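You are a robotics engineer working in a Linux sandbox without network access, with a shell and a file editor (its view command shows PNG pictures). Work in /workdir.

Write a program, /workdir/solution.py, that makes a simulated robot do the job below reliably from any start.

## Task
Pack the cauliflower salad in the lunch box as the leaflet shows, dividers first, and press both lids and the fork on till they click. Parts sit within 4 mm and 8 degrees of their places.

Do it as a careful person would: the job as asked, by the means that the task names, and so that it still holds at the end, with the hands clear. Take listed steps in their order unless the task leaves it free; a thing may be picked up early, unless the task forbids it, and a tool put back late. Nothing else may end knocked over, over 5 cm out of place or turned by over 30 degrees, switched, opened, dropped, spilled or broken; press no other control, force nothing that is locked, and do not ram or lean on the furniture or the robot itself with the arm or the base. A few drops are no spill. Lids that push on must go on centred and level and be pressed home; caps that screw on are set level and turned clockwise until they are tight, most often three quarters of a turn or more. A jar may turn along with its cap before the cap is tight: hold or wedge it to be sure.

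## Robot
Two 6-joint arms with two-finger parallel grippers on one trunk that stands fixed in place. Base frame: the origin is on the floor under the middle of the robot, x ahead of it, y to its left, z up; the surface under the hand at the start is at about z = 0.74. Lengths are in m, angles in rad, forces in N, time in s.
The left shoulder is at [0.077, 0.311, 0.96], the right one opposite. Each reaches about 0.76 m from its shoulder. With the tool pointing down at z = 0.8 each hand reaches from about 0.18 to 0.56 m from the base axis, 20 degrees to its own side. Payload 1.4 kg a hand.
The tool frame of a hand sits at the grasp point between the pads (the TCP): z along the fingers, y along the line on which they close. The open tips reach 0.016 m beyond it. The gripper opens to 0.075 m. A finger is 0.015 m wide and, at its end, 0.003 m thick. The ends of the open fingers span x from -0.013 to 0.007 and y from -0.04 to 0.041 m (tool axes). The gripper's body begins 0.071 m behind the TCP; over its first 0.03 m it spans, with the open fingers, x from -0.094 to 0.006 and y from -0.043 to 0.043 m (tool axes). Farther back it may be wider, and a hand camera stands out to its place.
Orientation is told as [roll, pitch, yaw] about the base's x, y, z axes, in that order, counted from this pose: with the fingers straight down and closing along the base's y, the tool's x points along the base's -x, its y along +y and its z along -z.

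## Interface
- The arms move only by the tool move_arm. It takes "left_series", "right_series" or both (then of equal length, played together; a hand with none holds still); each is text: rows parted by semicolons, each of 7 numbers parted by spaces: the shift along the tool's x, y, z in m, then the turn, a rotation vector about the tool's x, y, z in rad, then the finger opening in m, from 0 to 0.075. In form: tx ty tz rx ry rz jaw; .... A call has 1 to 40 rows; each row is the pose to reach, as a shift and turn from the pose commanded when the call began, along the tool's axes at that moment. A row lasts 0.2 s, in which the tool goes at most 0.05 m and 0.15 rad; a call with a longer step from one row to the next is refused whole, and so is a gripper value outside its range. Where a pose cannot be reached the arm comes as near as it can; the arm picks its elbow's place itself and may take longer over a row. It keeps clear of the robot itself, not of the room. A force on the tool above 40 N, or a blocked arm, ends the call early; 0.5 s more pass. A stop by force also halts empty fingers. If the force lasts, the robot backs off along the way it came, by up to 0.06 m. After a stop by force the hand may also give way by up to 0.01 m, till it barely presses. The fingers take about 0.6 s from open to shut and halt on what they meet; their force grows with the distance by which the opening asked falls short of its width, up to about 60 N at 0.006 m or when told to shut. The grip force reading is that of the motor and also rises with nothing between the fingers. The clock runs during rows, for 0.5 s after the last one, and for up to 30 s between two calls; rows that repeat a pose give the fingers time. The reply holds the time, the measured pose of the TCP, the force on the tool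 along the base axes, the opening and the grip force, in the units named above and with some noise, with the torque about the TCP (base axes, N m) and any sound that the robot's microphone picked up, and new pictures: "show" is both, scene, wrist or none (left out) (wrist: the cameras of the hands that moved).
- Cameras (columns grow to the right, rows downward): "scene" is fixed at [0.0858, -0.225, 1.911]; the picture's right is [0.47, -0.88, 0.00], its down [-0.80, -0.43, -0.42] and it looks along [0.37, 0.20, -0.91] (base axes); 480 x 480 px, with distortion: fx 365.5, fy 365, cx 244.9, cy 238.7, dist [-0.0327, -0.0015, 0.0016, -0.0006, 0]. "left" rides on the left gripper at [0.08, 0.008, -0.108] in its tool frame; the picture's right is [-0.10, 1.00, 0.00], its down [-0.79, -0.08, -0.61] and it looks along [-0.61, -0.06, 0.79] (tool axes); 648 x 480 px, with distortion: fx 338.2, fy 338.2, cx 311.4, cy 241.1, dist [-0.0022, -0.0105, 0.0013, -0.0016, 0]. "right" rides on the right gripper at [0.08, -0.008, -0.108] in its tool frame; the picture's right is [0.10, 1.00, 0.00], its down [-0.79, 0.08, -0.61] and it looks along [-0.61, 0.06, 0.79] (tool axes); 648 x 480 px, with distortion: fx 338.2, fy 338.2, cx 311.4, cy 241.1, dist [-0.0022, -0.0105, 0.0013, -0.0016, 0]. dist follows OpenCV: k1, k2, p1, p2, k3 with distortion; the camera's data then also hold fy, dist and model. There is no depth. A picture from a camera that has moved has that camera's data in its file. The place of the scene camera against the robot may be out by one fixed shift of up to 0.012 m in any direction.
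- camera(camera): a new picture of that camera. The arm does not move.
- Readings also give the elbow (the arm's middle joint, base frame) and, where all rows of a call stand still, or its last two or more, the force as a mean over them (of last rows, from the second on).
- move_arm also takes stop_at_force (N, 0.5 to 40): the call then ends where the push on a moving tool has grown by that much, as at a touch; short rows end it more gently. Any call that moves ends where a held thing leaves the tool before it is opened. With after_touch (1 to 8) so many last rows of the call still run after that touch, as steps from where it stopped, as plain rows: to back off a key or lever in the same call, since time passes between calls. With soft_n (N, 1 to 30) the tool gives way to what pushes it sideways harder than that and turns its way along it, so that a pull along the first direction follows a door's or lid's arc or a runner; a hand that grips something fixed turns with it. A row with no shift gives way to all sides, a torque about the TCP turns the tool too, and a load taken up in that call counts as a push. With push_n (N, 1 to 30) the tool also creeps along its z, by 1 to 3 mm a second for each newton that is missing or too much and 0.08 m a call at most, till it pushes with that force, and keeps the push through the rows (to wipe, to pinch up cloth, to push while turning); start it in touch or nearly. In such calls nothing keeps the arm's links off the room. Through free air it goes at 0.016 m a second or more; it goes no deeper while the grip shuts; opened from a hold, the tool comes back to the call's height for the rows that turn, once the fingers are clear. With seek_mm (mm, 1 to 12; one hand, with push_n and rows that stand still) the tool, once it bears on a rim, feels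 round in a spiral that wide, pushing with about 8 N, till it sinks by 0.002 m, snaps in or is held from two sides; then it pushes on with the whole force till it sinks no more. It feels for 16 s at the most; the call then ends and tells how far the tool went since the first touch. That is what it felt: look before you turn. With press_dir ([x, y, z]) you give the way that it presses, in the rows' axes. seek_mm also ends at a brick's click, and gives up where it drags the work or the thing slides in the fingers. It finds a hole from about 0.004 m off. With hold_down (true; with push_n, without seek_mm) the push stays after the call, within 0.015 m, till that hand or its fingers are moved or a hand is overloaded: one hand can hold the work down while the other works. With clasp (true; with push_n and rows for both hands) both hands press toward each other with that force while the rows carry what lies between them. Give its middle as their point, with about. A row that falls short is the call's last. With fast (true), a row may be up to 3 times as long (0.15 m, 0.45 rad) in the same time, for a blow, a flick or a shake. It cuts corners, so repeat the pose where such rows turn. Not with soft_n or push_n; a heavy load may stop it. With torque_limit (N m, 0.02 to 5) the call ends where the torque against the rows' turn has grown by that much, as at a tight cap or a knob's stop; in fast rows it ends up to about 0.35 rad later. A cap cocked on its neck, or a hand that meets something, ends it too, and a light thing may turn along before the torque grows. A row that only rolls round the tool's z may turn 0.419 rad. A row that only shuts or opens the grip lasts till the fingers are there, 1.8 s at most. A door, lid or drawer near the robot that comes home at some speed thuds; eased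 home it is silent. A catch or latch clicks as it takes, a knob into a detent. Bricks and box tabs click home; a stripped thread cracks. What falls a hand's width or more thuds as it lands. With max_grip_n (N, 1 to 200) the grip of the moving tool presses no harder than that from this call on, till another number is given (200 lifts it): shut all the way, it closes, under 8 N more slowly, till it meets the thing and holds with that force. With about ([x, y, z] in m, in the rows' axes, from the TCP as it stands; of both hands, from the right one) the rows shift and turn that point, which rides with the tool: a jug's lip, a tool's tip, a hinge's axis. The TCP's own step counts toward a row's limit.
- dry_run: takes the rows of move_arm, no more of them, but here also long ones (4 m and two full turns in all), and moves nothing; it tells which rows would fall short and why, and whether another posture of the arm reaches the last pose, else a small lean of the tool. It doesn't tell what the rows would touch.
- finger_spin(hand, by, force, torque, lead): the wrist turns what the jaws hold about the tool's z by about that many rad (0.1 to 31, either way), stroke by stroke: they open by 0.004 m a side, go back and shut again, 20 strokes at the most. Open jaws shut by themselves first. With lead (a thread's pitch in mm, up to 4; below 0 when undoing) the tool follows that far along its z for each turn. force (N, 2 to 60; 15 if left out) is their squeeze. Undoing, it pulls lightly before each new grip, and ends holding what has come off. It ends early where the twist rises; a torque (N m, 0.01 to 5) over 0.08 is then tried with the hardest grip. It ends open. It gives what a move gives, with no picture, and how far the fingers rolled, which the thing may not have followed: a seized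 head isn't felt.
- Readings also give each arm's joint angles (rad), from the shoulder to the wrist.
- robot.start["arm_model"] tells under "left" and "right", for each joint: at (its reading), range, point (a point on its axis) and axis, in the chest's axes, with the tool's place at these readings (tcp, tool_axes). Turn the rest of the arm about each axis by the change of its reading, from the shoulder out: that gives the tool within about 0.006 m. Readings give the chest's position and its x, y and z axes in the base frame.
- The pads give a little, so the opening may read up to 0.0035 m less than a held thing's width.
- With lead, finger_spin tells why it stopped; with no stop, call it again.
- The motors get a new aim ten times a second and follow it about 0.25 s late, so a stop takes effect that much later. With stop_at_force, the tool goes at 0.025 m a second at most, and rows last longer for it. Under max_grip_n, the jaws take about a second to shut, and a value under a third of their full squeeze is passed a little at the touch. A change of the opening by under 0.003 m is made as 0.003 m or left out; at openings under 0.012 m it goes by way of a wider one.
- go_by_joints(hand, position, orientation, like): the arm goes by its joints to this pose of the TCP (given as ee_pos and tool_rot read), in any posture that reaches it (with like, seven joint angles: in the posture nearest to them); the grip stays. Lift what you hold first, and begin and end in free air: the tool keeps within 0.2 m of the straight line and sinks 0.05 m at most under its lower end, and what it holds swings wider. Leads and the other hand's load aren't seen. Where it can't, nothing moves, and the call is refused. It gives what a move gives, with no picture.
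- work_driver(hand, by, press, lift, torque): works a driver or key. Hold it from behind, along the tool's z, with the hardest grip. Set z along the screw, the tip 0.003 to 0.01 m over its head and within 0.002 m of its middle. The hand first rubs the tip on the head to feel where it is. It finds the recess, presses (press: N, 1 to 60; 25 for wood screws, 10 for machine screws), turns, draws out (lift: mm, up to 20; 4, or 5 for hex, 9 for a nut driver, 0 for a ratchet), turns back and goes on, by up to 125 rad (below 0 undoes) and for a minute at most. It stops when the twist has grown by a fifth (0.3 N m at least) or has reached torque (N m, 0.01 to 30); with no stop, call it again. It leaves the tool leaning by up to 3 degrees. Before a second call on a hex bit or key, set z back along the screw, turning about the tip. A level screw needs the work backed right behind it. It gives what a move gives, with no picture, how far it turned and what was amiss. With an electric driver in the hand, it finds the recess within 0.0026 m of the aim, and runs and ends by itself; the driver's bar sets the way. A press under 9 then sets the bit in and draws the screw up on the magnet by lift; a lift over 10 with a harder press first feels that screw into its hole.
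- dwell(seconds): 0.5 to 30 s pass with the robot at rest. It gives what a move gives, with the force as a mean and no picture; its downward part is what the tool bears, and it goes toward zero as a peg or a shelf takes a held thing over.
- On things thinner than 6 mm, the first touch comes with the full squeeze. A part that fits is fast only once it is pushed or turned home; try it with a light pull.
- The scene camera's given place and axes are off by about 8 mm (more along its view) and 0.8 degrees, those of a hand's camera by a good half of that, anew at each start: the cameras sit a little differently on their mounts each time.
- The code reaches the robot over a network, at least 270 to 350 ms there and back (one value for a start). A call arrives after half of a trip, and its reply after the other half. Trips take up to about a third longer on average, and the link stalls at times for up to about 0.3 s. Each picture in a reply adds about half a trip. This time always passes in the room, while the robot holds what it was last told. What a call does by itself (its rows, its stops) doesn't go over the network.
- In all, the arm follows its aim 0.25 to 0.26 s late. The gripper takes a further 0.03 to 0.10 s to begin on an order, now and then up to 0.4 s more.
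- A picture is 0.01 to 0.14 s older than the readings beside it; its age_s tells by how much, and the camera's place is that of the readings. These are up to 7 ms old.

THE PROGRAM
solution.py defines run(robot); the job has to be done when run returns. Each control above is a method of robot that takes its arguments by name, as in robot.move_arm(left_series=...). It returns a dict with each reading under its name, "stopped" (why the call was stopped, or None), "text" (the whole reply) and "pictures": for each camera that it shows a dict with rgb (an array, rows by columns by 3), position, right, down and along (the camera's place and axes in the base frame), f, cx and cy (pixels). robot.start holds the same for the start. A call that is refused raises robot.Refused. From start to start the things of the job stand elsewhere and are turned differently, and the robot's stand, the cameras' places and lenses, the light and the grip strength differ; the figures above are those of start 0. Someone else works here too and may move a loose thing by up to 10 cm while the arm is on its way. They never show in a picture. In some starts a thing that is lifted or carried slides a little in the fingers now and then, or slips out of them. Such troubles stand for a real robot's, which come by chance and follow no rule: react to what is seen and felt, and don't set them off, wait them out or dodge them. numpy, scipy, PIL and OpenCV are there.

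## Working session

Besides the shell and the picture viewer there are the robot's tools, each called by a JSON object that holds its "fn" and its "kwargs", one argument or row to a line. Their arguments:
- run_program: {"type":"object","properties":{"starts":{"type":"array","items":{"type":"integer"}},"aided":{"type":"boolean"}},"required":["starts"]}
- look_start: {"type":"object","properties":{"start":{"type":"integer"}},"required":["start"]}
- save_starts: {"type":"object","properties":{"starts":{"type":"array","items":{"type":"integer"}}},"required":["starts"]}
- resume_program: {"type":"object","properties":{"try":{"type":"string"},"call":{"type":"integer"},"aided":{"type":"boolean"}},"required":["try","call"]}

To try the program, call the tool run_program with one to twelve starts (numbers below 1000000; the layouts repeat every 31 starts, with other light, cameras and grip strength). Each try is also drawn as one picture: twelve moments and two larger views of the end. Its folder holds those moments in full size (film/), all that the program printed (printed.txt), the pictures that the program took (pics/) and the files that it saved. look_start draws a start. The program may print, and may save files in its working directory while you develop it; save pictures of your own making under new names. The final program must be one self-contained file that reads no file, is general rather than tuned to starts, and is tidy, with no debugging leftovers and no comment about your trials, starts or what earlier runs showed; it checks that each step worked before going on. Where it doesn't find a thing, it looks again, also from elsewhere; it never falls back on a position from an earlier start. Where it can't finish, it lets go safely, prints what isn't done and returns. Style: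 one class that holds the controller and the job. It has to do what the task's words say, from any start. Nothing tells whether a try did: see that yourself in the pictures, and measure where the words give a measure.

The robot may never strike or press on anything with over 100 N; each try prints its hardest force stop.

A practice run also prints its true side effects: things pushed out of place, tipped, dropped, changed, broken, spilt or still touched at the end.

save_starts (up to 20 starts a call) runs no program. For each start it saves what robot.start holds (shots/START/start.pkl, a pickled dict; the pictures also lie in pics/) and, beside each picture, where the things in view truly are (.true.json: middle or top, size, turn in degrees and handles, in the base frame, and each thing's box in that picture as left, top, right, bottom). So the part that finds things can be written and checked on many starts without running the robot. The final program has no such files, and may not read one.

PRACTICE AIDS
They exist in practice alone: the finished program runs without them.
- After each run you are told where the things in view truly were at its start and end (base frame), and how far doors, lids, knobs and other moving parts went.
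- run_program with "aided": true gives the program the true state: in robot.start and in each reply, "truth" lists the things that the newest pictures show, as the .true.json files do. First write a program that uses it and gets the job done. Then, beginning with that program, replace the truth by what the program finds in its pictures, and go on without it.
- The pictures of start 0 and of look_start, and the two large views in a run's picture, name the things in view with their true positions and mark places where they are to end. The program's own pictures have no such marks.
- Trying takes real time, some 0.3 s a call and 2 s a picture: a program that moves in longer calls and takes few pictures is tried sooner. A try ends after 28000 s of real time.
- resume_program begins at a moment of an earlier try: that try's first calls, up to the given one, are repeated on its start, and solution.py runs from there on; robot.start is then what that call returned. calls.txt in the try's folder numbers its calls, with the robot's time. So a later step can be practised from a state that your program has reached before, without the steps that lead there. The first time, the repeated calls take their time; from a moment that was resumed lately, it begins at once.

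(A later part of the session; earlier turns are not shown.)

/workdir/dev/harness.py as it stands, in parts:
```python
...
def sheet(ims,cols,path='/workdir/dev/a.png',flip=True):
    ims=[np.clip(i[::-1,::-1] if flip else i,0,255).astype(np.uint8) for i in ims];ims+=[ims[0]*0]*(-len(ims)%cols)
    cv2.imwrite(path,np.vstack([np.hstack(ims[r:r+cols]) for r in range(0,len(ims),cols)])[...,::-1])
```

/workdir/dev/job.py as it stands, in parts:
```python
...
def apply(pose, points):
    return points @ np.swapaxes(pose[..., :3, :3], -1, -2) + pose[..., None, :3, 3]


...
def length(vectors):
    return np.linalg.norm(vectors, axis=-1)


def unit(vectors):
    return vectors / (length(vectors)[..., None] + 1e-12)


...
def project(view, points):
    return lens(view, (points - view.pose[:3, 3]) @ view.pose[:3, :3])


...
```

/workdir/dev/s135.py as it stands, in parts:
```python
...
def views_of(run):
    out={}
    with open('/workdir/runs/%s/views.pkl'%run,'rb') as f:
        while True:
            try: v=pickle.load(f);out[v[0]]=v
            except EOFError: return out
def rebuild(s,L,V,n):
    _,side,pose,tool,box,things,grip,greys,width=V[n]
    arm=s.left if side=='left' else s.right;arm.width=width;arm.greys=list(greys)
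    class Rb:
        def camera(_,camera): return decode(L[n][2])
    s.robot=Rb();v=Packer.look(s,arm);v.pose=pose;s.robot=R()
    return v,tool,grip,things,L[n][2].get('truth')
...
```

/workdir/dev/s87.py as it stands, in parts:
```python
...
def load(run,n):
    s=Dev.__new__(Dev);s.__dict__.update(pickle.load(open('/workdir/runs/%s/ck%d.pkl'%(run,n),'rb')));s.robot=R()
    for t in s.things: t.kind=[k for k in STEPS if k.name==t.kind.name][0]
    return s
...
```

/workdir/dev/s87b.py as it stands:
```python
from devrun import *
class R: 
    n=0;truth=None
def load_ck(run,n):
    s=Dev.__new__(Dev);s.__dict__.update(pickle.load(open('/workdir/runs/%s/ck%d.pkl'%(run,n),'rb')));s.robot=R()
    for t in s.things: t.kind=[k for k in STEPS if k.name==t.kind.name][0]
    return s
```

{"fn": "run_program", "kwargs": {
  "starts": [162,16,100,193,202,47],
  "aided": true
}}

```text
start 162: the program ran to its end; ended at 852 s after 413 calls; force stops 0; side effects: lunch divider is still touched; picture: runs/050_start162/film.png
truly, at the start (base frame, m): lunch box middle [0.553, 0.072, 0.765], turned -90.0 degrees; divider middle [0.412, -0.215, 0.767], turned -103.0 degrees; divider middle [0.455, -0.224, 0.767], turned -103.0 degrees; raw floret middle [0.522, 0.484, 0.765], turned -90.0 degrees; raw floret middle [0.704, 0.39, 0.765], turned 101.0 degrees; raw floret middle [0.673, 0.483, 0.765], turned 4.0 degrees; raw floret middle [0.442, 0.569, 0.757], turned 85.0 degrees; raw floret middle [0.591, 0.583, 0.757], turned -68.0 degrees; raw floret middle [0.48, 0.232, 0.757], turned -24.0 degrees; cucumber chunk middle [0.497, 0.418, 0.76], turned -10.0 degrees; cucumber chunk middle [0.462, 0.502, 0.752], turned 157.0 degrees; cucumber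 chunk middle [0.593, 0.255, 0.752], turned -61.0 degrees; sweet corn cup middle [0.402, 0.234, 0.759], turned 11.0 degrees; dressing pot middle [0.423, 0.397, 0.758], turned 93.0 degrees; dressing pot lid middle [0.362, 0.516, 0.746], turned -149.0 degrees; lunch box lid middle [0.642, -0.276, 0.754], turned -89.0 degrees
truly, at the end (base frame, m): lunch box middle [0.564, 0.086, 0.765], turned -86.0 degrees; divider middle [0.411, -0.214, 0.767], turned -103.0 degrees; divider middle [0.563, 0.105, 0.796], turned -175.0 degrees; raw floret middle [0.522, 0.484, 0.765], turned -90.0 degrees; raw floret middle [0.704, 0.39, 0.765], turned 101.0 degrees; raw floret middle [0.673, 0.483, 0.765], turned 4.0 degrees; raw floret middle [0.442, 0.569, 0.757], turned 85.0 degrees; raw floret middle [0.591, 0.583, 0.757], turned -68.0 degrees; raw floret middle [0.48, 0.232, 0.757], turned -24.0 degrees; cucumber chunk middle [0.497, 0.418, 0.76], turned -10.0 degrees; cucumber chunk middle [0.462, 0.502, 0.752], turned 157.0 degrees; cucumber chunk middle [0.593, 0.255, 0.752], turned -61.0 degrees; sweet corn cup middle [0.402, 0.234, 0.759], turned 11.0 degrees; dressing pot middle [0.423, 0.397, 0.758], turned 93.0 degrees; dressing pot lid middle [0.362, 0.516, 0.746], turned -149.0 degrees; lunch box lid middle [0.642, -0.276, 0.754], turned -89.0 degrees
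 31.4, 11.2, 27.9]
197 OFFER B OK el-0.67 from 0.3@67 to -0.2@29 side -1.7 [0.3, -0.5, 66.0] t2 F [0.0, 1.0, 2.0] lag [-51.3, -25.4, -29.8, 31.4, 17.2, 27.9]
201 OFFER C OK el-0.66 from 0.7@65 to -2.6@26 side -0.3 [-0.7, 1.5, 64.0] t2 F [1.0, 2.0, 2.0] lag [-51.3, -25.4, -23.8, 26.5, 17.2, 27.9]
214 OFFER D OK el-0.64 from 0.5@54 to -0.5@32 side -1.3 [0.5, 1.5, 53.0] t2 F [1.0, 1.0, 3.0] lag [-51.3, -22.0, -25.6, 26.5, 9.0, 23.9]
231 OFFER E NO el-0.70 from 0.9@57 to 2.4@39 side 2.3 [-0.6, 0.5, 55.0] t2 F [-2.0, -2.0, 3.0] lag [-51.3, -23.2, -30.3, 26.7, 14.4, 21.7]
245 OFFER B OK el-0.67 from 0.6@68 to 0.4@33 side -0.1 [0.4, 0.5, 67.0] t2 F [0.0, 0.0, 3.0] lag [-51.3, -28.6, -22.3, 28.1, 7.9, 31.2]
263 OFFER C OK el-0.68 from -2.2@62 to -0.8@28 side -1.3 [-1.6, -1.4, 62.0] t2 F [0.0, 1.0, 3.0] lag [-49.6, -34.4, -20.8, 33.8, 10.1, 26.7]
270 OFFER D OK el-0.66 from 0.3@57 to -3.7@30 side 0.0 [0.6, 0.5, 56.0] t2 F [2.0, 2.0, 3.0] lag [-49.6, -28.4, -26.8, 32.0, 16.1, 22.8]
288 OFFER E NO el-0.74 from -0.2@57 to -1.9@42 side 0.2 [-1.3, 0.6, 55.0] t3 F [4.0, 5.0, 10.0] lag [-47.8, -19.7, -19.6, 32.8, 9.8, 21.6]
305 OFFER B NO el-0.70 from 0.0@66 to 3.3@39 side 0.2 [-1.2, 1.6, 63.0] t3 F [4.0, 6.0, 9.0] lag [-44.9, -19.2, -21.0, 30.5, 9.2, 22.7]
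319 OFFER C OK el-0.71 from -0.0@69 to 6.6@35 side 1.3 [-0.3, 1.5, 67.0] t2 F [1.0, 2.0, 4.0] lag [-44.9, -24.9, -19.8, 30.5, 5.2, 29.1]
   ! 320 move_arm ['stopped in row 14 (right hand): the arm was blocked; the commanded pose is now the measured one']
332 OFFER D OK el-0.72 from 0.9@50 to -1.1@31 side -0.5 [0.6, 1.5, 48.0] t3 F [9.0, 10.0, -1.0] lag [-44.9, -30.9, -25.9, 33.3, 10.3, 30.8]
336 OFFER E NO el-0.79 from 0.4@53 to 1.1@37 side 0.4 [-0.4, 0.5, 50.0] t3 F [-0.0, 1.0, 3.0] lag [-44.9, -30.9, -20.9, 30.1, 5.5, 30.8]
354 OFFER B OK el-0.75 from -0.2@68 to -1.8@29 side -0.5 [-0.2, 0.5, 66.0] t3 F [-1.0, -2.0, 2.0] lag [-37.7, -24.9, -16.9, 31.4, 7.6, 27.0]
369 OFFER C NO el-0.76 from 0.4@70 to -0.3@41 side 1.2 [-0.2, 0.5, 67.0] t3 F [4.0, 5.0, 11.0] lag [-40.2, -28.8, -28.4, 31.4, 18.7, 25.9]
387 OFFER D NO el-0.77 from -2.2@47 to 2.2@43 side 1.4 [-2.4, -1.3, 43.0] t4 F [7.0, 8.0, 1.0] lag [-42.1, -20.1, -28.9, 30.9, 8.5, 28.3]
404 OFFER E NO el-0.86 from -0.6@57 to 3.1@44 side 2.5 [-1.1, 1.6, 53.0] t4 F [-0.0, 0.0, 5.0] lag [-42.1, -11.0, -28.9, 26.0, 16.4, 21.4]
413 OFFER B OK el-1.09 from -5.2@76 to 2.9@31 side 2.4 [-5.3, -2.1, 74.0] t3 F [-8.0, -8.0, 0.0] lag [-42.1, -14.5, -28.7, 25.7, 12.9, 23.8]
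413 END

start 16: the program ran to its end; ended at 543 s after 246 calls; force stops 0; side effects: lunch divider is still touched; picture: runs/050_start16/film.png
truly, at the start (base frame, m): lunch box middle [0.583, -0.034, 0.765], turned -87.0 degrees; divider middle [0.477, -0.309, 0.767], turned -78.0 degrees; divider middle [0.52, -0.3, 0.767], turned -78.0 degrees; raw floret middle [0.494, 0.479, 0.757], turned -144.0 degrees; raw floret middle [0.708, 0.232, 0.765], turned -12.0 degrees; raw floret middle [0.724, 0.383, 0.765], turned 4.0 degrees; raw floret middle [0.437, 0.086, 0.757], turned 60.0 degrees; raw floret middle [0.648, 0.307, 0.765], turned 98.0 degrees; raw floret middle [0.552, 0.294, 0.765], turned 163.0 degrees; cucumber chunk middle [0.57, 0.134, 0.752], turned -22.0 degrees; cucumber chunk middle [0.515, 0.409, 0.756], turned 178.0 degrees; cucumber chunk middle [0.653, 0.129, 0.752], turned -10.0 degrees; sweet corn cup middle [0.486, 0.182, 0.759], turned -87.0 degrees; dressing pot middle [0.446, 0.262, 0.758], turned 18.0 degrees; dressing pot lid middle [0.44, 0.386, 0.746], turned 124.0 degrees; lunch box lid middle [0.673, -0.415, 0.754], turned -89.0 degrees
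truly, at the end (base frame, m): lunch box middle [0.613, -0.021, 0.765], turned -88.0 degrees; divider middle [0.477, -0.309, 0.767], turned -78.0 degrees; divider middle [0.61, -0.005, 0.805], turned 4.0 degrees; raw floret middle [0.494, 0.479, 0.757], turned -144.0 degrees; raw floret middle [0.708, 0.232, 0.765], turned -12.0 degrees; raw floret middle [0.724, 0.383, 0.765], turned 4.0 degrees; raw floret middle [0.437, 0.086, 0.757], turned 60.0 degrees; raw floret middle [0.648, 0.307, 0.765], turned 98.0 degrees; raw floret middle [0.552, 0.294, 0.765], turned 163.0 degrees; cucumber chunk middle [0.57, 0.134, 0.752], turned -22.0 degrees; cucumber chunk middle [0.515, 0.409, 0.756], turned 178.0 degrees; cucumber chunk middle [0.653, 0.129, 0.752], turned -10.0 degrees; sweet corn cup middle [0.486, 0.182, 0.759], turned -87.0 degrees; dressing pot middle [0.446, 0.262, 0.758], turned 18.0 degrees; dressing pot lid middle [0.44, 0.386, 0.746], turned 124.0 degrees; lunch box lid middle [0.673, -0.415, 0.754], turned -89.0 degrees
67 from 0.4@70 to -0.8@29 side -0.6 [0.7, 0.5, 71.0] t1 F [-0.0, -0.0, 2.0] lag [-45.3, -11.5, -28.4, 27.9, 14.7, 17.5]
147 OFFER D NO el-0.65 from -0.4@52 to -0.1@38 side -0.1 [-1.3, 0.6, 53.0] t0 F [7.0, 5.0, -0.0] lag [-46.2, -11.9, -31.7, 23.6, 14.7, 15.8]
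153 OFFER E NO el-0.70 from -0.2@59 to -1.0@45 side 2.2 [-1.3, 1.6, 60.0] t0 F [-4.0, -3.0, 6.0] lag [-46.2, -11.9, -25.7, 29.6, 11.4, 15.8]
157 OFFER B OK el-0.66 from -0.2@69 to -0.1@29 side 0.1 [-0.3, 0.5, 69.0] t0 F [1.0, 0.0, 3.0] lag [-47.6, -11.9, -31.3, 29.6, 17.4, 15.8]
161 OFFER C NO el-0.65 from 0.6@73 to -0.9@41 side -0.7 [0.7, 0.5, 74.0] t0 F [4.0, 2.0, 11.0] lag [-47.6, -11.9, -36.8, 29.6, 23.3, 15.8]
168 OFFER D NO el-0.62 from -0.7@52 to -1.5@41 side -0.5 [-2.3, 0.7, 50.0] t4 F [3.0, 3.0, 10.0] lag [-44.5, -11.9, -31.4, 28.1, 17.2, 15.8]
172 OFFER E NO el-0.65 from 0.1@57 to -0.8@41 side -0.7 [-1.4, -0.4, 54.0] t6 F [2.0, 1.0, 7.0] lag [-44.5, -11.9, -37.4, 23.1, 23.2, 15.8]
178 OFFER B OK el-0.60 from 0.6@66 to 2.3@32 side -1.3 [-1.3, 0.6, 63.0] t6 F [1.0, 0.0, 2.0] lag [-44.5, -11.9, -35.8, 23.1, 20.0, 15.8]
185 OFFER C NO el-0.58 from 0.7@68 to -0.1@42 side -0.7 [-1.3, 0.6, 65.0] t5 F [2.0, 1.0, 9.0] lag [-44.5, -11.9, -34.5, 23.1, 19.0, 16.8]
192 OFFER D NO el-0.55 from 0.6@54 to 8.2@44 side -1.4 [-1.3, 0.6, 51.0] t5 F [-1.0, -0.0, 5.0] lag [-44.5, -11.9, -30.9, 27.9, 15.8, 18.0]
198 OFFER E NO el-0.69 from -0.8@58 to 3.9@43 side 2.4 [-1.3, 0.6, 55.0] t4 F [-0.0, 1.0, 4.0] lag [-44.5, -9.0, -30.9, 22.8, 15.8, 14.8]
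209 OFFER B NO el-0.71 from -0.2@67 to 1.5@38 side 1.5 [-2.3, 0.7, 64.0] t4 F [1.0, 2.0, 7.0] lag [-43.9, -15.3, -28.1, 27.6, 12.4, 18.9]
218 OFFER C NO el-0.69 from 0.2@68 to -0.2@41 side 0.4 [-0.3, 1.5, 65.0] t4 F [4.0, 3.0, 10.0] lag [-43.9, -12.8, -29.0, 27.6, 16.8, 18.9]
227 OFFER D NO el-0.64 from 0.2@54 to 10.2@46 side -3.6 [-2.4, 0.6, 49.0] t7 F [-2.0, -1.0, 5.0] lag [-43.5, -12.8, -35.8, 28.6, 23.6, 18.9]
238 OFFER E NO el-0.89 from -0.1@59 to 7.4@50 side 1.5 [-1.4, 1.6, 54.0] t6 F [-3.0, -1.0, 5.0] lag [-43.5, -7.6, -37.9, 18.8, 23.6, 11.0]
242 OFFER B NO el-0.99 from -8.7@62 to 1.7@44 side 2.6 [-9.6, -2.0, 58.0] t6 F [-10.0, -5.0, 4.0] lag [-45.4, -7.6, -37.9, 18.8, 18.3, 11.0]
244 OFFER C NO el-1.07 from -1.7@44 to 2.0@44 side 2.9 [-4.3, 2.7, 39.0] t6 F [-9.0, -5.0, 2.0] lag [-45.4, -7.6, -37.9, 18.8, 18.3, 11.0]
246 OFFER D NO el-1.13 from -1.2@44 to 1.5@44 side 2.9 [-3.3, 3.7, 39.0] t5 F [-4.0, -2.0, 3.0] lag [-45.4, -7.6, -37.9, 18.8, 18.3, 11.0]
246 END

start 100: the program ran to its end; ended at 752 s after 344 calls; force stops 0; side effects: lunch divider is still touched; picture: runs/050_start100/film.png
truly, at the start (base frame, m): lunch box middle [0.553, 0.072, 0.765], turned -90.0 degrees; divider middle [0.412, -0.215, 0.767], turned -103.0 degrees; divider middle [0.455, -0.225, 0.767], turned -103.0 degrees; raw floret middle [0.522, 0.483, 0.765], turned -90.0 degrees; raw floret middle [0.704, 0.39, 0.765], turned 101.0 degrees; raw floret middle [0.674, 0.483, 0.765], turned 4.0 degrees; raw floret middle [0.443, 0.569, 0.757], turned 85.0 degrees; raw floret middle [0.592, 0.583, 0.757], turned -68.0 degrees; raw floret middle [0.48, 0.232, 0.757], turned -24.0 degrees; cucumber chunk middle [0.497, 0.418, 0.76], turned -10.0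 degrees; cucumber chunk middle [0.462, 0.502, 0.752], turned 157.0 degrees; cucumber chunk middle [0.593, 0.255, 0.752], turned -61.0 degrees; sweet corn cup middle [0.402, 0.234, 0.759], turned 11.0 degrees; dressing pot middle [0.423, 0.397, 0.758], turned 93.0 degrees; dressing pot lid middle [0.363, 0.515, 0.746], turned -149.0 degrees; lunch box lid middle [0.642, -0.277, 0.754], turned -89.0 degrees
truly, at the end (base frame, m): lunch box middle [0.549, 0.078, 0.765], turned -89.0 degrees; divider middle [0.416, -0.216, 0.767], turned -102.0 degrees; divider middle [0.548, 0.092, 0.841], turned -178.0 degrees; raw floret middle [0.522, 0.483, 0.765], turned -90.0 degrees; raw floret middle [0.704, 0.39, 0.765], turned 101.0 degrees; raw floret middle [0.674, 0.483, 0.765], turned 4.0 degrees; raw floret middle [0.443, 0.569, 0.757], turned 85.0 degrees; raw floret middle [0.592, 0.583, 0.757], turned -68.0 degrees; raw floret middle [0.48, 0.232, 0.757], turned -24.0 degrees; cucumber chunk middle [0.497, 0.418, 0.76], turned -10.0 degrees; cucumber chunk middle [0.462, 0.502, 0.752], turned 157.0 degrees; cucumber chunk middle [0.593, 0.255, 0.752], turned -61.0 degrees; sweet corn cup middle [0.402, 0.234, 0.759], turned 11.0 degrees; dressing pot middle [0.423, 0.397, 0.758], turned 93.0 degrees; dressing pot lid middle [0.363, 0.515, 0.746], turned -149.0 degrees; lunch box lid middle [0.642, -0.277, 0.754], turned -89.0 degrees
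80 OFFER D OK el-0.54 from -0.1@54 to -2.6@31 side -0.1 [1.2, 0.5, 53.0] t0 F [0.0, 1.0, 2.0] lag [-47.6, -14.1, -31.3, 26.7, 20.5, 21.2]
188 OFFER E NO el-0.59 from -0.1@57 to 1.6@40 side 1.9 [0.3, 0.5, 56.0] t1 F [-1.0, -1.0, 4.0] lag [-47.9, -14.1, -31.7, 28.0, 23.0, 21.2]
202 OFFER B NO el-0.57 from -0.9@67 to 2.5@39 side 1.0 [0.3, -0.5, 66.0] t0 F [2.0, 3.0, 8.0] lag [-49.0, -19.6, -40.1, 28.0, 23.5, 20.1]
208 OFFER C NO el-0.57 from 0.1@71 to 1.3@40 side 1.8 [1.3, 0.5, 71.0] t0 F [-1.0, -0.0, 7.0] lag [-49.0, -25.6, -34.1, 30.0, 17.5, 25.5]
220 OFFER D NO el-0.58 from 1.8@54 to 2.1@40 side 1.3 [1.3, 2.5, 53.0] t0 F [3.0, 5.0, 10.0] lag [-49.0, -26.6, -31.7, 31.9, 11.5, 23.2]
224 OFFER E OK el-0.62 from -0.6@56 to -4.1@27 side 0.8 [0.3, -0.5, 55.0] t0 F [-7.0, -6.0, 1.0] lag [-49.0, -26.6, -25.7, 31.8, 6.7, 23.2]
240 OFFER B NO el-0.60 from 0.2@67 to 10.5@42 side -2.3 [1.4, 1.5, 64.0] t1 F [1.0, 1.0, 4.0] lag [-48.1, -18.8, -32.1, 29.6, 11.6, 21.3]
246 OFFER C NO el-0.61 from -0.4@69 to 7.7@40 side -2.2 [1.3, -0.5, 68.0] t1 F [-2.0, -3.0, 4.0] lag [-47.4, -18.8, -32.1, 29.6, 15.5, 21.3]
262 OFFER D OK el-0.57 from 0.2@52 to -1.7@31 side 0.2 [1.4, 1.5, 51.0] t1 F [1.0, 1.0, 2.0] lag [-47.4, -18.8, -28.8, 29.7, 11.0, 19.5]
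268 OFFER E OK el-0.63 from -0.7@55 to -1.4@34 side 1.5 [0.4, 0.5, 54.0] t1 F [0.0, 1.0, 3.0] lag [-47.4, -18.8, -22.8, 32.2, 7.1, 20.2]
274 OFFER B NO el-0.60 from 0.9@68 to 6.3@38 side 0.0 [1.4, 0.5, 67.0] t1 F [1.0, 1.0, 4.0] lag [-47.4, -18.8, -28.4, 32.2, 13.1, 20.2]
280 OFFER C OK el-0.70 from 0.4@69 to -1.7@27 side -0.1 [1.3, 0.5, 68.0] t0 F [0.0, 1.0, 3.0] lag [-47.4, -24.8, -28.4, 35.0, 16.9, 26.2]
293 OFFER D OK el-0.69 from 0.5@53 to -2.2@29 side 0.1 [1.4, 1.5, 52.0] t1 F [1.0, 1.0, 2.0] lag [-48.4, -24.8, -29.6, 29.0, 13.4, 21.6]
297 OFFER E NO el-0.77 from -0.8@54 to 4.4@38 side 3.0 [0.4, 0.5, 53.0] t1 F [-8.0, -8.0, 0.0] lag [-48.4, -24.8, -23.6, 29.0, 7.4, 21.6]
312 OFFER B OK el-0.77 from -4.4@54 to -0.7@29 side -1.3 [-1.7, -2.4, 52.0] t2 F [-0.0, 1.0, 3.0] lag [-44.8, -22.3, -24.7, 34.0, 9.7, 24.5]
318 OFFER C OK el-0.79 from -0.7@69 to -3.9@16 side -0.4 [0.4, -0.5, 67.0] t1 F [4.0, 5.0, 1.0] lag [-43.1, -16.3, -26.8, 28.0, 9.5, 18.5]
326 OFFER D OK el-0.71 from 0.6@53 to -2.3@30 side -0.4 [1.3, 0.5, 51.0] t1 F [8.0, 10.0, -1.0] lag [-48.3, -16.3, -30.9, 28.0, 17.2, 18.5]
343 OFFER E NO el-0.78 from -3.1@49 to 2.7@42 side 1.4 [-0.7, -1.5, 48.0] t2 F [-5.0, -6.0, 2.0] lag [-48.3, -17.6, -27.3, 29.5, 5.2, 19.8]
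344 END

start 193: the program ran to its end; ended at 517 s after 220 calls; force stops 0; side effects: lunch divider is still touched; picture: runs/050_start193/film.png
truly, at the start (base frame, m): lunch box middle [0.553, 0.072, 0.765], turned -90.0 degrees; divider middle [0.412, -0.215, 0.767], turned -103.0 degrees; divider middle [0.455, -0.225, 0.767], turned -103.0 degrees; raw floret middle [0.522, 0.483, 0.765], turned -90.0 degrees; raw floret middle [0.704, 0.39, 0.765], turned 101.0 degrees; raw floret middle [0.674, 0.483, 0.765], turned 4.0 degrees; raw floret middle [0.443, 0.569, 0.757], turned 85.0 degrees; raw floret middle [0.592, 0.583, 0.757], turned -68.0 degrees; raw floret middle [0.48, 0.232, 0.757], turned -24.0 degrees; cucumber chunk middle [0.497, 0.418, 0.76], turned -10.0 degrees; cucumber chunk middle [0.462, 0.502, 0.752], turned 157.0 degrees; cucumber chunk middle [0.593, 0.255, 0.752], turned -61.0 degrees; sweet corn cup middle [0.402, 0.234, 0.759], turned 11.0 degrees; dressing pot middle [0.423, 0.397, 0.758], turned 93.0 degrees; dressing pot lid middle [0.363, 0.515, 0.746], turned -149.0 degrees; lunch box lid middle [0.642, -0.277, 0.754], turned -89.0 degrees
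truly, at the end (base frame, m): lunch box middle [0.563, 0.077, 0.765], turned -95.0 degrees; divider middle [0.412, -0.215, 0.767], turned -103.0 degrees; divider middle [0.572, 0.093, 0.806], turned 174.0 degrees; raw floret middle [0.522, 0.483, 0.765], turned -90.0 degrees; raw floret middle [0.704, 0.39, 0.765], turned 101.0 degrees; raw floret middle [0.674, 0.483, 0.765], turned 4.0 degrees; raw floret middle [0.443, 0.569, 0.757], turned 85.0 degrees; raw floret middle [0.592, 0.583, 0.757], turned -68.0 degrees; raw floret middle [0.48, 0.232, 0.757], turned -24.0 degrees; cucumber chunk middle [0.497, 0.418, 0.76], turned -10.0 degrees; cucumber chunk middle [0.462, 0.502, 0.752], turned 157.0 degrees; cucumber chunk middle [0.593, 0.255, 0.752], turned -61.0 degrees; sweet corn cup middle [0.402, 0.234, 0.759], turned 11.0 degrees; dressing pot middle [0.423, 0.397, 0.758], turned 93.0 degrees; dressing pot lid middle [0.363, 0.515, 0.746], turned -149.0 degrees; lunch box lid middle [0.642, -0.277, 0.754], turned -89.0 degrees
54 SURVEY
73   missing [] unsure []
73 PICK divider [ 0.456 -0.225] right cost2.2 direct
75   confirm divider 1 sc1.00 seen0.87 d [0.7, -0.5, -0.1] e[2.1, -0.6, 0.1] t0/0
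84   down [0.3, -0.7, 0.9] [-0.7, 0.5, 0.2] att [78.0, 37.0, 0.0] F [-5.0, 1.0, 2.0]
94 OFFER B OK el-0.71 from -0.3@68 to -1.0@30 side -0.2 [1.0, -0.5, 67.0] t0 F [-0.0, -0.0, 3.0] lag [-35.0, -22.4, -23.1, 28.9, 14.5, 24.1]
102 OFFER C OK el-0.74 from -0.3@70 to -3.2@22 side 1.0 [0.0, -0.5, 70.0] t0 F [2.0, 2.0, 2.0] lag [-35.0, -16.4, -30.2, 27.2, 20.5, 18.1]
114 OFFER D OK el-0.69 from 0.1@55 to -2.6@29 side -1.4 [-0.0, 0.5, 54.0] t1 F [9.0, 10.0, -1.0] lag [-47.0, -22.0, -29.5, 27.2, 17.7, 23.3]
121 OFFER E OK el-0.74 from 0.8@57 to -0.4@34 side 1.0 [0.9, 0.5, 56.0] t1 F [0.0, 0.0, 2.0] lag [-47.0, -23.4, -28.6, 29.2, 14.3, 23.3]
130 OFFER B NO el-0.73 from 0.7@68 to 12.0@38 side -4.1 [2.0, 0.5, 67.0] t1 F [3.0, 4.0, 5.0] lag [-47.0, -23.4, -25.7, 29.2, 14.0, 23.3]
134 OFFER C OK el-0.71 from -0.0@69 to -2.3@27 side -0.4 [1.0, 0.5, 68.0] t1 F [0.0, 1.0, 3.0] lag [-47.0, -23.4, -25.7, 29.2, 20.0, 18.7]
148 OFFER D OK el-0.70 from 0.2@56 to -4.4@23 side -1.3 [0.0, 1.5, 54.0] t2 F [4.0, 4.0, 1.0] lag [-47.0, -20.2, -28.2, 30.4, 19.1, 22.6]
152 OFFER E OK el-0.75 from 0.8@52 to 2.7@34 side 2.3 [2.0, 1.5, 50.0] t2 F [1.0, 1.0, 3.0] lag [-47.0, -20.2, -34.2, 30.4, 25.1, 22.6]
164 OFFER B NO el-0.71 from -0.2@68 to 2.5@39 side 1.4 [1.0, 0.5, 66.0] t1 F [-2.0, -1.0, 6.0] lag [-47.3, -20.1, -35.0, 30.4, 17.7, 21.8]
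170 OFFER C OK el-0.75 from -1.0@68 to -0.7@28 side 0.8 [-0.1, 0.5, 67.0] t1 F [0.0, 1.0, 3.0] lag [-47.3, -22.6, -35.0, 31.0, 17.7, 22.1]
187 OFFER D OK el-0.74 from 5.2@63 to 11.6@34 side -6.1 [5.8, 2.6, 63.0] t1 F [6.0, 9.0, 4.0] lag [-46.5, -18.8, -29.4, 24.6, 8.5, 18.6]
   ! 196 move_arm ['stopped in row 8 (right hand): the arm was blocked; the commanded pose is now the measured one']
198 OFFER E OK el-1.06 from -3.1@61 to -14.3@4 side 1.1 [0.8, -3.5, 63.0] t4 F [5.0, 6.0, 6.0] lag [-52.5, -18.1, -35.4, 25.4, 11.2, 18.6]
214 OFFER B OK el-0.72 from 2.9@71 to 10.1@28 side 1.1 [4.6, 1.6, 72.0] t4 F [3.0, 4.0, 4.0] lag [-51.2, -20.6, -33.9, 29.4, 17.8, 20.3]
218 OFFER C OK el-0.99 from -16.3@67 to 11.8@33 side 3.9 [-9.1, -10.1, 69.0] t6 F [-9.0, -10.0, -1.0] lag [-51.2, -20.6, -33.9, 29.7, 17.8, 18.6]
220 OFFER D OK el-1.00 from 3.9@33 to 6.4@36 side 0.2 [5.7, 5.0, 38.0] t8 F [-4.0, -4.0, 0.0] lag [-51.2, -20.6, -33.9, 29.7, 17.8, 18.6]
220 END

start 202: the program ran to its end; ended at 684 s after 323 calls; force stops 0; side effects: lunch divider is still touched; picture: runs/050_start202/film.png
truly, at the start (base frame, m): lunch box middle [0.583, -0.034, 0.765], turned -87.0 degrees; divider middle [0.477, -0.309, 0.767], turned -78.0 degrees; divider middle [0.52, -0.3, 0.767], turned -78.0 degrees; raw floret middle [0.494, 0.479, 0.757], turned -144.0 degrees; raw floret middle [0.708, 0.232, 0.765], turned -12.0 degrees; raw floret middle [0.724, 0.383, 0.765], turned 4.0 degrees; raw floret middle [0.437, 0.086, 0.757], turned 60.0 degrees; raw floret middle [0.648, 0.307, 0.765], turned 98.0 degrees; raw floret middle [0.552, 0.294, 0.765], turned 163.0 degrees; cucumber chunk middle [0.57, 0.134, 0.752], turned -22.0 degrees; cucumber chunk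 middle [0.515, 0.409, 0.756], turned 178.0 degrees; cucumber chunk middle [0.653, 0.129, 0.752], turned -10.0 degrees; sweet corn cup middle [0.486, 0.182, 0.759], turned -87.0 degrees; dressing pot middle [0.446, 0.262, 0.758], turned 18.0 degrees; dressing pot lid middle [0.44, 0.386, 0.746], turned 124.0 degrees; lunch box lid middle [0.673, -0.415, 0.754], turned -89.0 degrees
truly, at the end (base frame, m): lunch box middle [0.579, -0.033, 0.765], turned -87.0 degrees; divider middle [0.476, -0.309, 0.767], turned -77.0 degrees; divider middle [0.572, -0.026, 0.816], turned 3.0 degrees; raw floret middle [0.494, 0.479, 0.757], turned -144.0 degrees; raw floret middle [0.708, 0.232, 0.765], turned -12.0 degrees; raw floret middle [0.724, 0.383, 0.765], turned 4.0 degrees; raw floret middle [0.437, 0.086, 0.757], turned 60.0 degrees; raw floret middle [0.648, 0.307, 0.765], turned 98.0 degrees; raw floret middle [0.552, 0.294, 0.765], turned 163.0 degrees; cucumber chunk middle [0.57, 0.134, 0.752], turned -22.0 degrees; cucumber chunk middle [0.515, 0.409, 0.756], turned 178.0 degrees; cucumber chunk middle [0.653, 0.129, 0.752], turned -10.0 degrees; sweet corn cup middle [0.486, 0.182, 0.759], turned -87.0 degrees; dressing pot middle [0.446, 0.262, 0.758], turned 18.0 degrees; dressing pot lid middle [0.44, 0.386, 0.746], turned 124.0 degrees; lunch box lid middle [0.673, -0.415, 0.754], turned -89.0 degrees
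, 19.3, 22.1]
190 OFFER D NO el-0.72 from -0.1@53 to -0.6@40 side 1.5 [-0.5, 0.5, 53.0] t0 F [9.0, 6.0, 3.0] lag [-49.4, -14.8, -37.7, 27.4, 19.7, 20.6]
199 OFFER E NO el-0.81 from -0.2@56 to 3.4@41 side 2.2 [-0.5, 0.5, 57.0] t0 F [0.0, 0.0, 4.0] lag [-49.4, -14.8, -39.0, 24.2, 13.7, 22.3]
207 OFFER B NO el-0.75 from -0.6@68 to 9.9@42 side 0.2 [-0.5, 0.5, 68.0] t0 F [0.0, 1.0, 4.0] lag [-51.3, -14.8, -39.5, 24.2, 19.2, 22.3]
220 OFFER C NO el-0.78 from -0.2@67 to 1.6@41 side 1.2 [-0.4, 0.5, 67.0] t0 F [4.0, 4.0, 10.0] lag [-48.0, -13.0, -37.2, 24.7, 20.2, 17.6]
224 OFFER D NO el-0.76 from 0.6@52 to 0.6@40 side -0.8 [1.5, 0.4, 52.0] t0 F [7.0, 5.0, 0.0] lag [-45.2, -13.0, -31.2, 24.7, 14.8, 17.6]
228 OFFER E NO el-0.84 from -0.2@63 to 1.3@40 side 2.1 [-0.4, 1.5, 63.0] t0 F [2.0, 2.0, 6.0] lag [-45.2, -13.0, -37.2, 24.7, 20.8, 17.6]
235 OFFER B NO el-0.77 from 0.3@67 to 6.4@38 side -1.3 [0.6, 1.5, 67.0] t0 F [1.0, 2.0, 4.0] lag [-46.6, -10.5, -32.4, 24.7, 20.9, 15.4]
244 OFFER C OK el-0.99 from -2.2@69 to -2.6@30 side 0.8 [-1.6, 0.6, 69.0] t0 F [-5.0, -3.0, 6.0] lag [-44.6, -7.6, -32.4, 24.4, 18.9, 16.1]
257 OFFER D NO el-0.79 from -0.4@53 to -0.6@41 side -0.5 [1.4, 0.5, 51.0] t1 F [8.0, 4.0, 0.0] lag [-51.7, -7.6, -33.9, 24.4, 22.2, 10.2]
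264 OFFER E OK el-0.86 from -0.7@57 to 1.4@32 side 3.7 [-0.6, 1.5, 56.0] t1 F [-2.0, -2.0, 2.0] lag [-51.7, -7.6, -33.9, 24.4, 20.3, 10.2]
268 OFFER B NO el-0.78 from 0.9@67 to 6.1@47 side 1.8 [1.5, 1.4, 66.0] t1 F [5.0, 4.0, 1.0] lag [-48.5, -7.6, -32.4, 24.4, 14.3, 10.2]
281 OFFER C NO el-0.78 from 2.0@69 to 1.8@41 side 2.0 [1.6, 2.4, 67.0] t1 F [4.0, 4.0, 10.0] lag [-49.8, -7.6, -37.2, 24.4, 21.9, 15.8]
285 OFFER D NO el-0.76 from 0.5@54 to 7.6@43 side 0.6 [0.5, 0.5, 53.0] t1 F [7.0, 5.0, 2.0] lag [-54.9, -7.6, -42.0, 24.4, 26.0, 15.8]
293 OFFER E NO el-0.83 from 0.1@57 to 2.4@41 side 2.4 [0.5, 0.5, 56.0] t1 F [1.0, 1.0, 6.0] lag [-54.9, -7.6, -41.6, 24.4, 23.9, 15.8]
297 OFFER B NO el-0.81 from 0.8@69 to 10.0@43 side -1.1 [1.6, 1.4, 68.0] t0 F [-0.0, 0.0, 5.0] lag [-60.1, -7.6, -42.0, 24.4, 26.0, 15.8]
304 OFFER C OK el-0.79 from -0.6@69 to -0.0@29 side -0.1 [-0.4, 0.5, 68.0] t1 F [1.0, 1.0, 2.0] lag [-54.1, -7.6, -42.0, 26.6, 22.5, 19.4]
311 OFFER D OK el-0.73 from 0.0@54 to -1.3@29 side -1.8 [0.6, 0.5, 53.0] t1 F [0.0, 0.0, 2.0] lag [-52.7, -11.7, -36.0, 28.1, 20.0, 23.6]
322 OFFER E OK el-0.79 from -0.7@57 to -1.4@32 side -0.2 [-0.4, 0.5, 56.0] t1 F [0.0, 0.0, 2.0] lag [-56.2, -7.6, -40.3, 25.5, 26.0, 19.1]
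323 END

start 47: the program ran to its end; ended at 759 s after 349 calls; force stops 0; side effects: lunch divider is still touched; picture: runs/050_start47/film.png
truly, at the start (base frame, m): lunch box middle [0.583, -0.034, 0.765], turned -87.0 degrees; divider middle [0.477, -0.309, 0.767], turned -78.0 degrees; divider middle [0.52, -0.3, 0.767], turned -78.0 degrees; raw floret middle [0.494, 0.479, 0.757], turned -144.0 degrees; raw floret middle [0.708, 0.232, 0.765], turned -12.0 degrees; raw floret middle [0.724, 0.383, 0.765], turned 4.0 degrees; raw floret middle [0.437, 0.086, 0.757], turned 60.0 degrees; raw floret middle [0.648, 0.307, 0.765], turned 98.0 degrees; raw floret middle [0.552, 0.294, 0.765], turned 163.0 degrees; cucumber chunk middle [0.57, 0.134, 0.752], turned -22.0 degrees; cucumber chunk middle [0.515, 0.409, 0.756], turned 178.0 degrees; cucumber chunk middle [0.653, 0.129, 0.752], turned -10.0 degrees; sweet corn cup middle [0.486, 0.182, 0.759], turned -87.0 degrees; dressing pot middle [0.446, 0.262, 0.758], turned 18.0 degrees; dressing pot lid middle [0.44, 0.386, 0.746], turned 124.0 degrees; lunch box lid middle [0.673, -0.415, 0.754], turned -89.0 degrees
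truly, at the end (base frame, m): lunch box middle [0.583, -0.024, 0.765], turned -88.0 degrees; divider middle [0.476, -0.309, 0.767], turned -78.0 degrees; divider middle [0.584, -0.01, 0.807], turned 2.0 degrees; raw floret middle [0.494, 0.479, 0.757], turned -144.0 degrees; raw floret middle [0.708, 0.232, 0.765], turned -12.0 degrees; raw floret middle [0.724, 0.383, 0.765], turned 4.0 degrees; raw floret middle [0.437, 0.086, 0.757], turned 60.0 degrees; raw floret middle [0.648, 0.307, 0.765], turned 98.0 degrees; raw floret middle [0.552, 0.294, 0.765], turned 163.0 degrees; cucumber chunk middle [0.57, 0.134, 0.752], turned -22.0 degrees; cucumber chunk middle [0.515, 0.409, 0.756], turned 178.0 degrees; cucumber chunk middle [0.653, 0.129, 0.752], turned -10.0 degrees; sweet corn cup middle [0.486, 0.182, 0.759], turned -87.0 degrees; dressing pot middle [0.446, 0.262, 0.758], turned 18.0 degrees; dressing pot lid middle [0.44, 0.386, 0.746], turned 124.0 degrees; lunch box lid middle [0.673, -0.415, 0.754], turned -89.0 degrees
5.8]
166 OFFER D NO el-0.86 from 0.8@54 to 2.5@41 side 0.0 [0.5, 1.5, 55.0] t0 F [9.0, 6.0, -0.0] lag [-50.7, -13.6, -32.4, 29.6, 15.7, 19.8]
174 OFFER E NO el-1.02 from -0.6@56 to 2.9@40 side 1.5 [-1.6, 0.6, 57.0] t0 F [-8.0, -5.0, 3.0] lag [-50.7, -25.9, -30.1, 39.7, 15.7, 29.0]
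176 OFFER B NO el-0.93 from 2.8@40 to 0.4@40 side 1.0 [0.5, 3.5, 41.0] t0 F [10.0, 7.0, 1.0] lag [-50.7, -25.9, -30.1, 39.7, 15.7, 29.0]
192 OFFER C NO el-0.80 from -3.6@63 to 4.1@48 side 0.0 [-6.6, -2.2, 62.0] t2 F [6.0, 4.0, 1.0] lag [-46.9, -37.9, -24.0, 40.9, 11.2, 37.2]
196 OFFER D OK el-0.75 from -0.8@55 to -2.5@27 side 0.2 [-2.5, 0.6, 56.0] t0 F [0.0, 0.0, 2.0] lag [-46.9, -37.9, -20.5, 40.9, 5.2, 37.2]
205 OFFER E OK el-0.79 from 0.1@57 to -1.6@28 side -0.8 [-0.4, 0.5, 58.0] t1 F [-1.0, -1.0, 2.0] lag [-48.5, -37.9, -30.8, 34.9, 14.7, 37.2]
220 OFFER B NO el-0.68 from -0.2@68 to 6.9@38 side 0.6 [-1.3, 1.6, 68.0] t0 F [-0.0, 0.0, 4.0] lag [-47.8, -29.5, -28.9, 34.6, 10.4, 38.3]
233 OFFER C NO el-0.78 from -0.7@66 to 2.0@40 side 1.2 [-1.6, 0.6, 67.0] t0 F [1.0, 1.0, 6.0] lag [-42.4, -23.5, -25.8, 27.4, 5.2, 32.3]
243 OFFER D NO el-0.72 from -0.7@53 to 1.0@40 side 1.0 [-1.6, 0.6, 53.0] t1 F [9.0, 6.0, 2.0] lag [-41.8, -23.5, -31.2, 27.4, 11.4, 30.2]
252 OFFER E NO el-0.77 from 0.1@58 to 2.6@41 side 2.6 [-0.5, 0.5, 59.0] t0 F [-2.0, 0.0, 3.0] lag [-41.8, -23.5, -29.7, 27.4, 11.4, 27.8]
260 OFFER B NO el-0.76 from -1.1@69 to 4.5@40 side 0.1 [-1.6, -0.4, 69.0] t0 F [0.0, 1.0, 5.0] lag [-45.3, -15.0, -29.7, 25.9, 11.4, 19.9]
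278 OFFER C NO el-0.79 from 0.1@67 to 4.6@46 side 1.0 [-1.6, -0.4, 66.0] t0 F [5.0, 4.0, 1.0] lag [-38.3, -22.8, -25.4, 29.4, 5.2, 25.1]
292 OFFER D NO el-0.79 from -0.7@52 to 0.8@42 side 0.4 [-0.6, -0.5, 52.0] t0 F [7.0, 5.0, 0.0] lag [-38.3, -31.1, -23.1, 36.4, 5.2, 32.8]
301 OFFER E NO el-0.89 from -1.0@56 to 2.3@40 side 1.8 [-0.6, 0.5, 56.0] t0 F [-10.0, -6.0, 2.0] lag [-38.3, -28.6, -19.9, 36.4, 5.8, 32.8]
312 OFFER B NO el-0.86 from 0.0@69 to 9.1@39 side -0.2 [-0.6, 0.5, 69.0] t0 F [1.0, 1.0, 4.0] lag [-40.5, -25.5, -23.4, 36.4, 5.2, 30.4]
327 OFFER C NO el-0.86 from -0.3@63 to 6.7@50 side 0.5 [-1.6, -0.4, 63.0] t1 F [5.0, 3.0, 1.0] lag [-34.5, -31.5, -31.5, 36.5, 9.4, 36.3]
335 OFFER D NO el-0.80 from -0.0@53 to 1.8@39 side 0.5 [-0.6, 0.5, 53.0] t0 F [3.0, 2.0, 2.0] lag [-34.5, -31.5, -25.5, 36.5, 5.2, 36.3]
349 OFFER E NO el-0.93 from 0.2@59 to 1.3@40 side 0.7 [0.4, 0.5, 59.0] t0 F [-1.0, -1.0, 5.0] lag [-34.5, -27.3, -38.7, 35.1, 6.8, 33.4]
349 END
```

```bash
cd /workdir/dev; grep -h OFFER ../runs/050_*/printed.txt | awk '{k=$3" "$4; c[k]++} END{for(k in c) print k,c[k]}' | sort; cat > s141.py <<'E'
from s135 import *
# closest views of empty ribs
best=[]
for run in ['049_start155','049_start158','049_start160','049_start165','049_start167','049_start169','050_start202','050_start47']:
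    V=views_of(run)
    for n,(_,side,pose,tool,box,things,grip,greys,width) in V.items():
        if box is None or n<60: continue
        filled=[t[2] for t in things if t[0]=='divider' and t[2] is not None]
        for i,y in enumerate(SLOTS):
            if i in filled: continue
            for x in(.075,-.075):
                p=apply(box,np.array([[x,y,.042]]))[0];d=p-pose[:3,3];c=unit(d)@pose[:3,:3]
                if c[2]>.75 and c[1]<0.15 and (d@box[:3,0])*x>0.03*.075: best.append((length(d),run,n,x,y))
best.sort();ims=[];seen=set()
for d,run,n,x,y in best:
    if (run,x,y) in seen: continue
    seen.add((run,x,y));print(round(d,3),run,n,x,y)
    L=load('/workdir/runs/'+run);V=views_of(run);cks=sorted(int(os.path.basename(p)[2:-4]) for p in glob.glob('/workdir/runs/%s/ck*.pkl'%run));s=load_ck(run,cks[0])
    v,*_=rebuild(s,L,V,n);u=project(v,apply(V[n][4],np.array([[x,y,.036]])))[0].astype(int)
    im=cv2.getRectSubPix(v.image,(70,70),(float(u[0]),float(u[1])))
    ims.append(cv2.resize(im*1.5,None,fx=6,fy=6,interpolation=cv2.INTER_CUBIC))
    if len(ims)==8: break
sheet(ims,4)
E
OMP_NUM_THREADS=1 python s141.py
```

```text
B NO 23
B OK 15
C NO 17
C OK 20
D NO 17
D OK 20
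E NO 23
E OK 12
0.234 049_start160 91 0.075 -0.046
0.24 049_start165 128 0.075 -0.046
0.241 049_start169 94 0.075 0.0115
0.242 049_start155 96 0.075 0.0115
0.242 050_start202 245 0.075 0.0115
0.242 049_start169 121 0.075 -0.046
0.242 049_start165 93 0.075 0.0115
0.242 049_start158 101 0.075 -0.046
```

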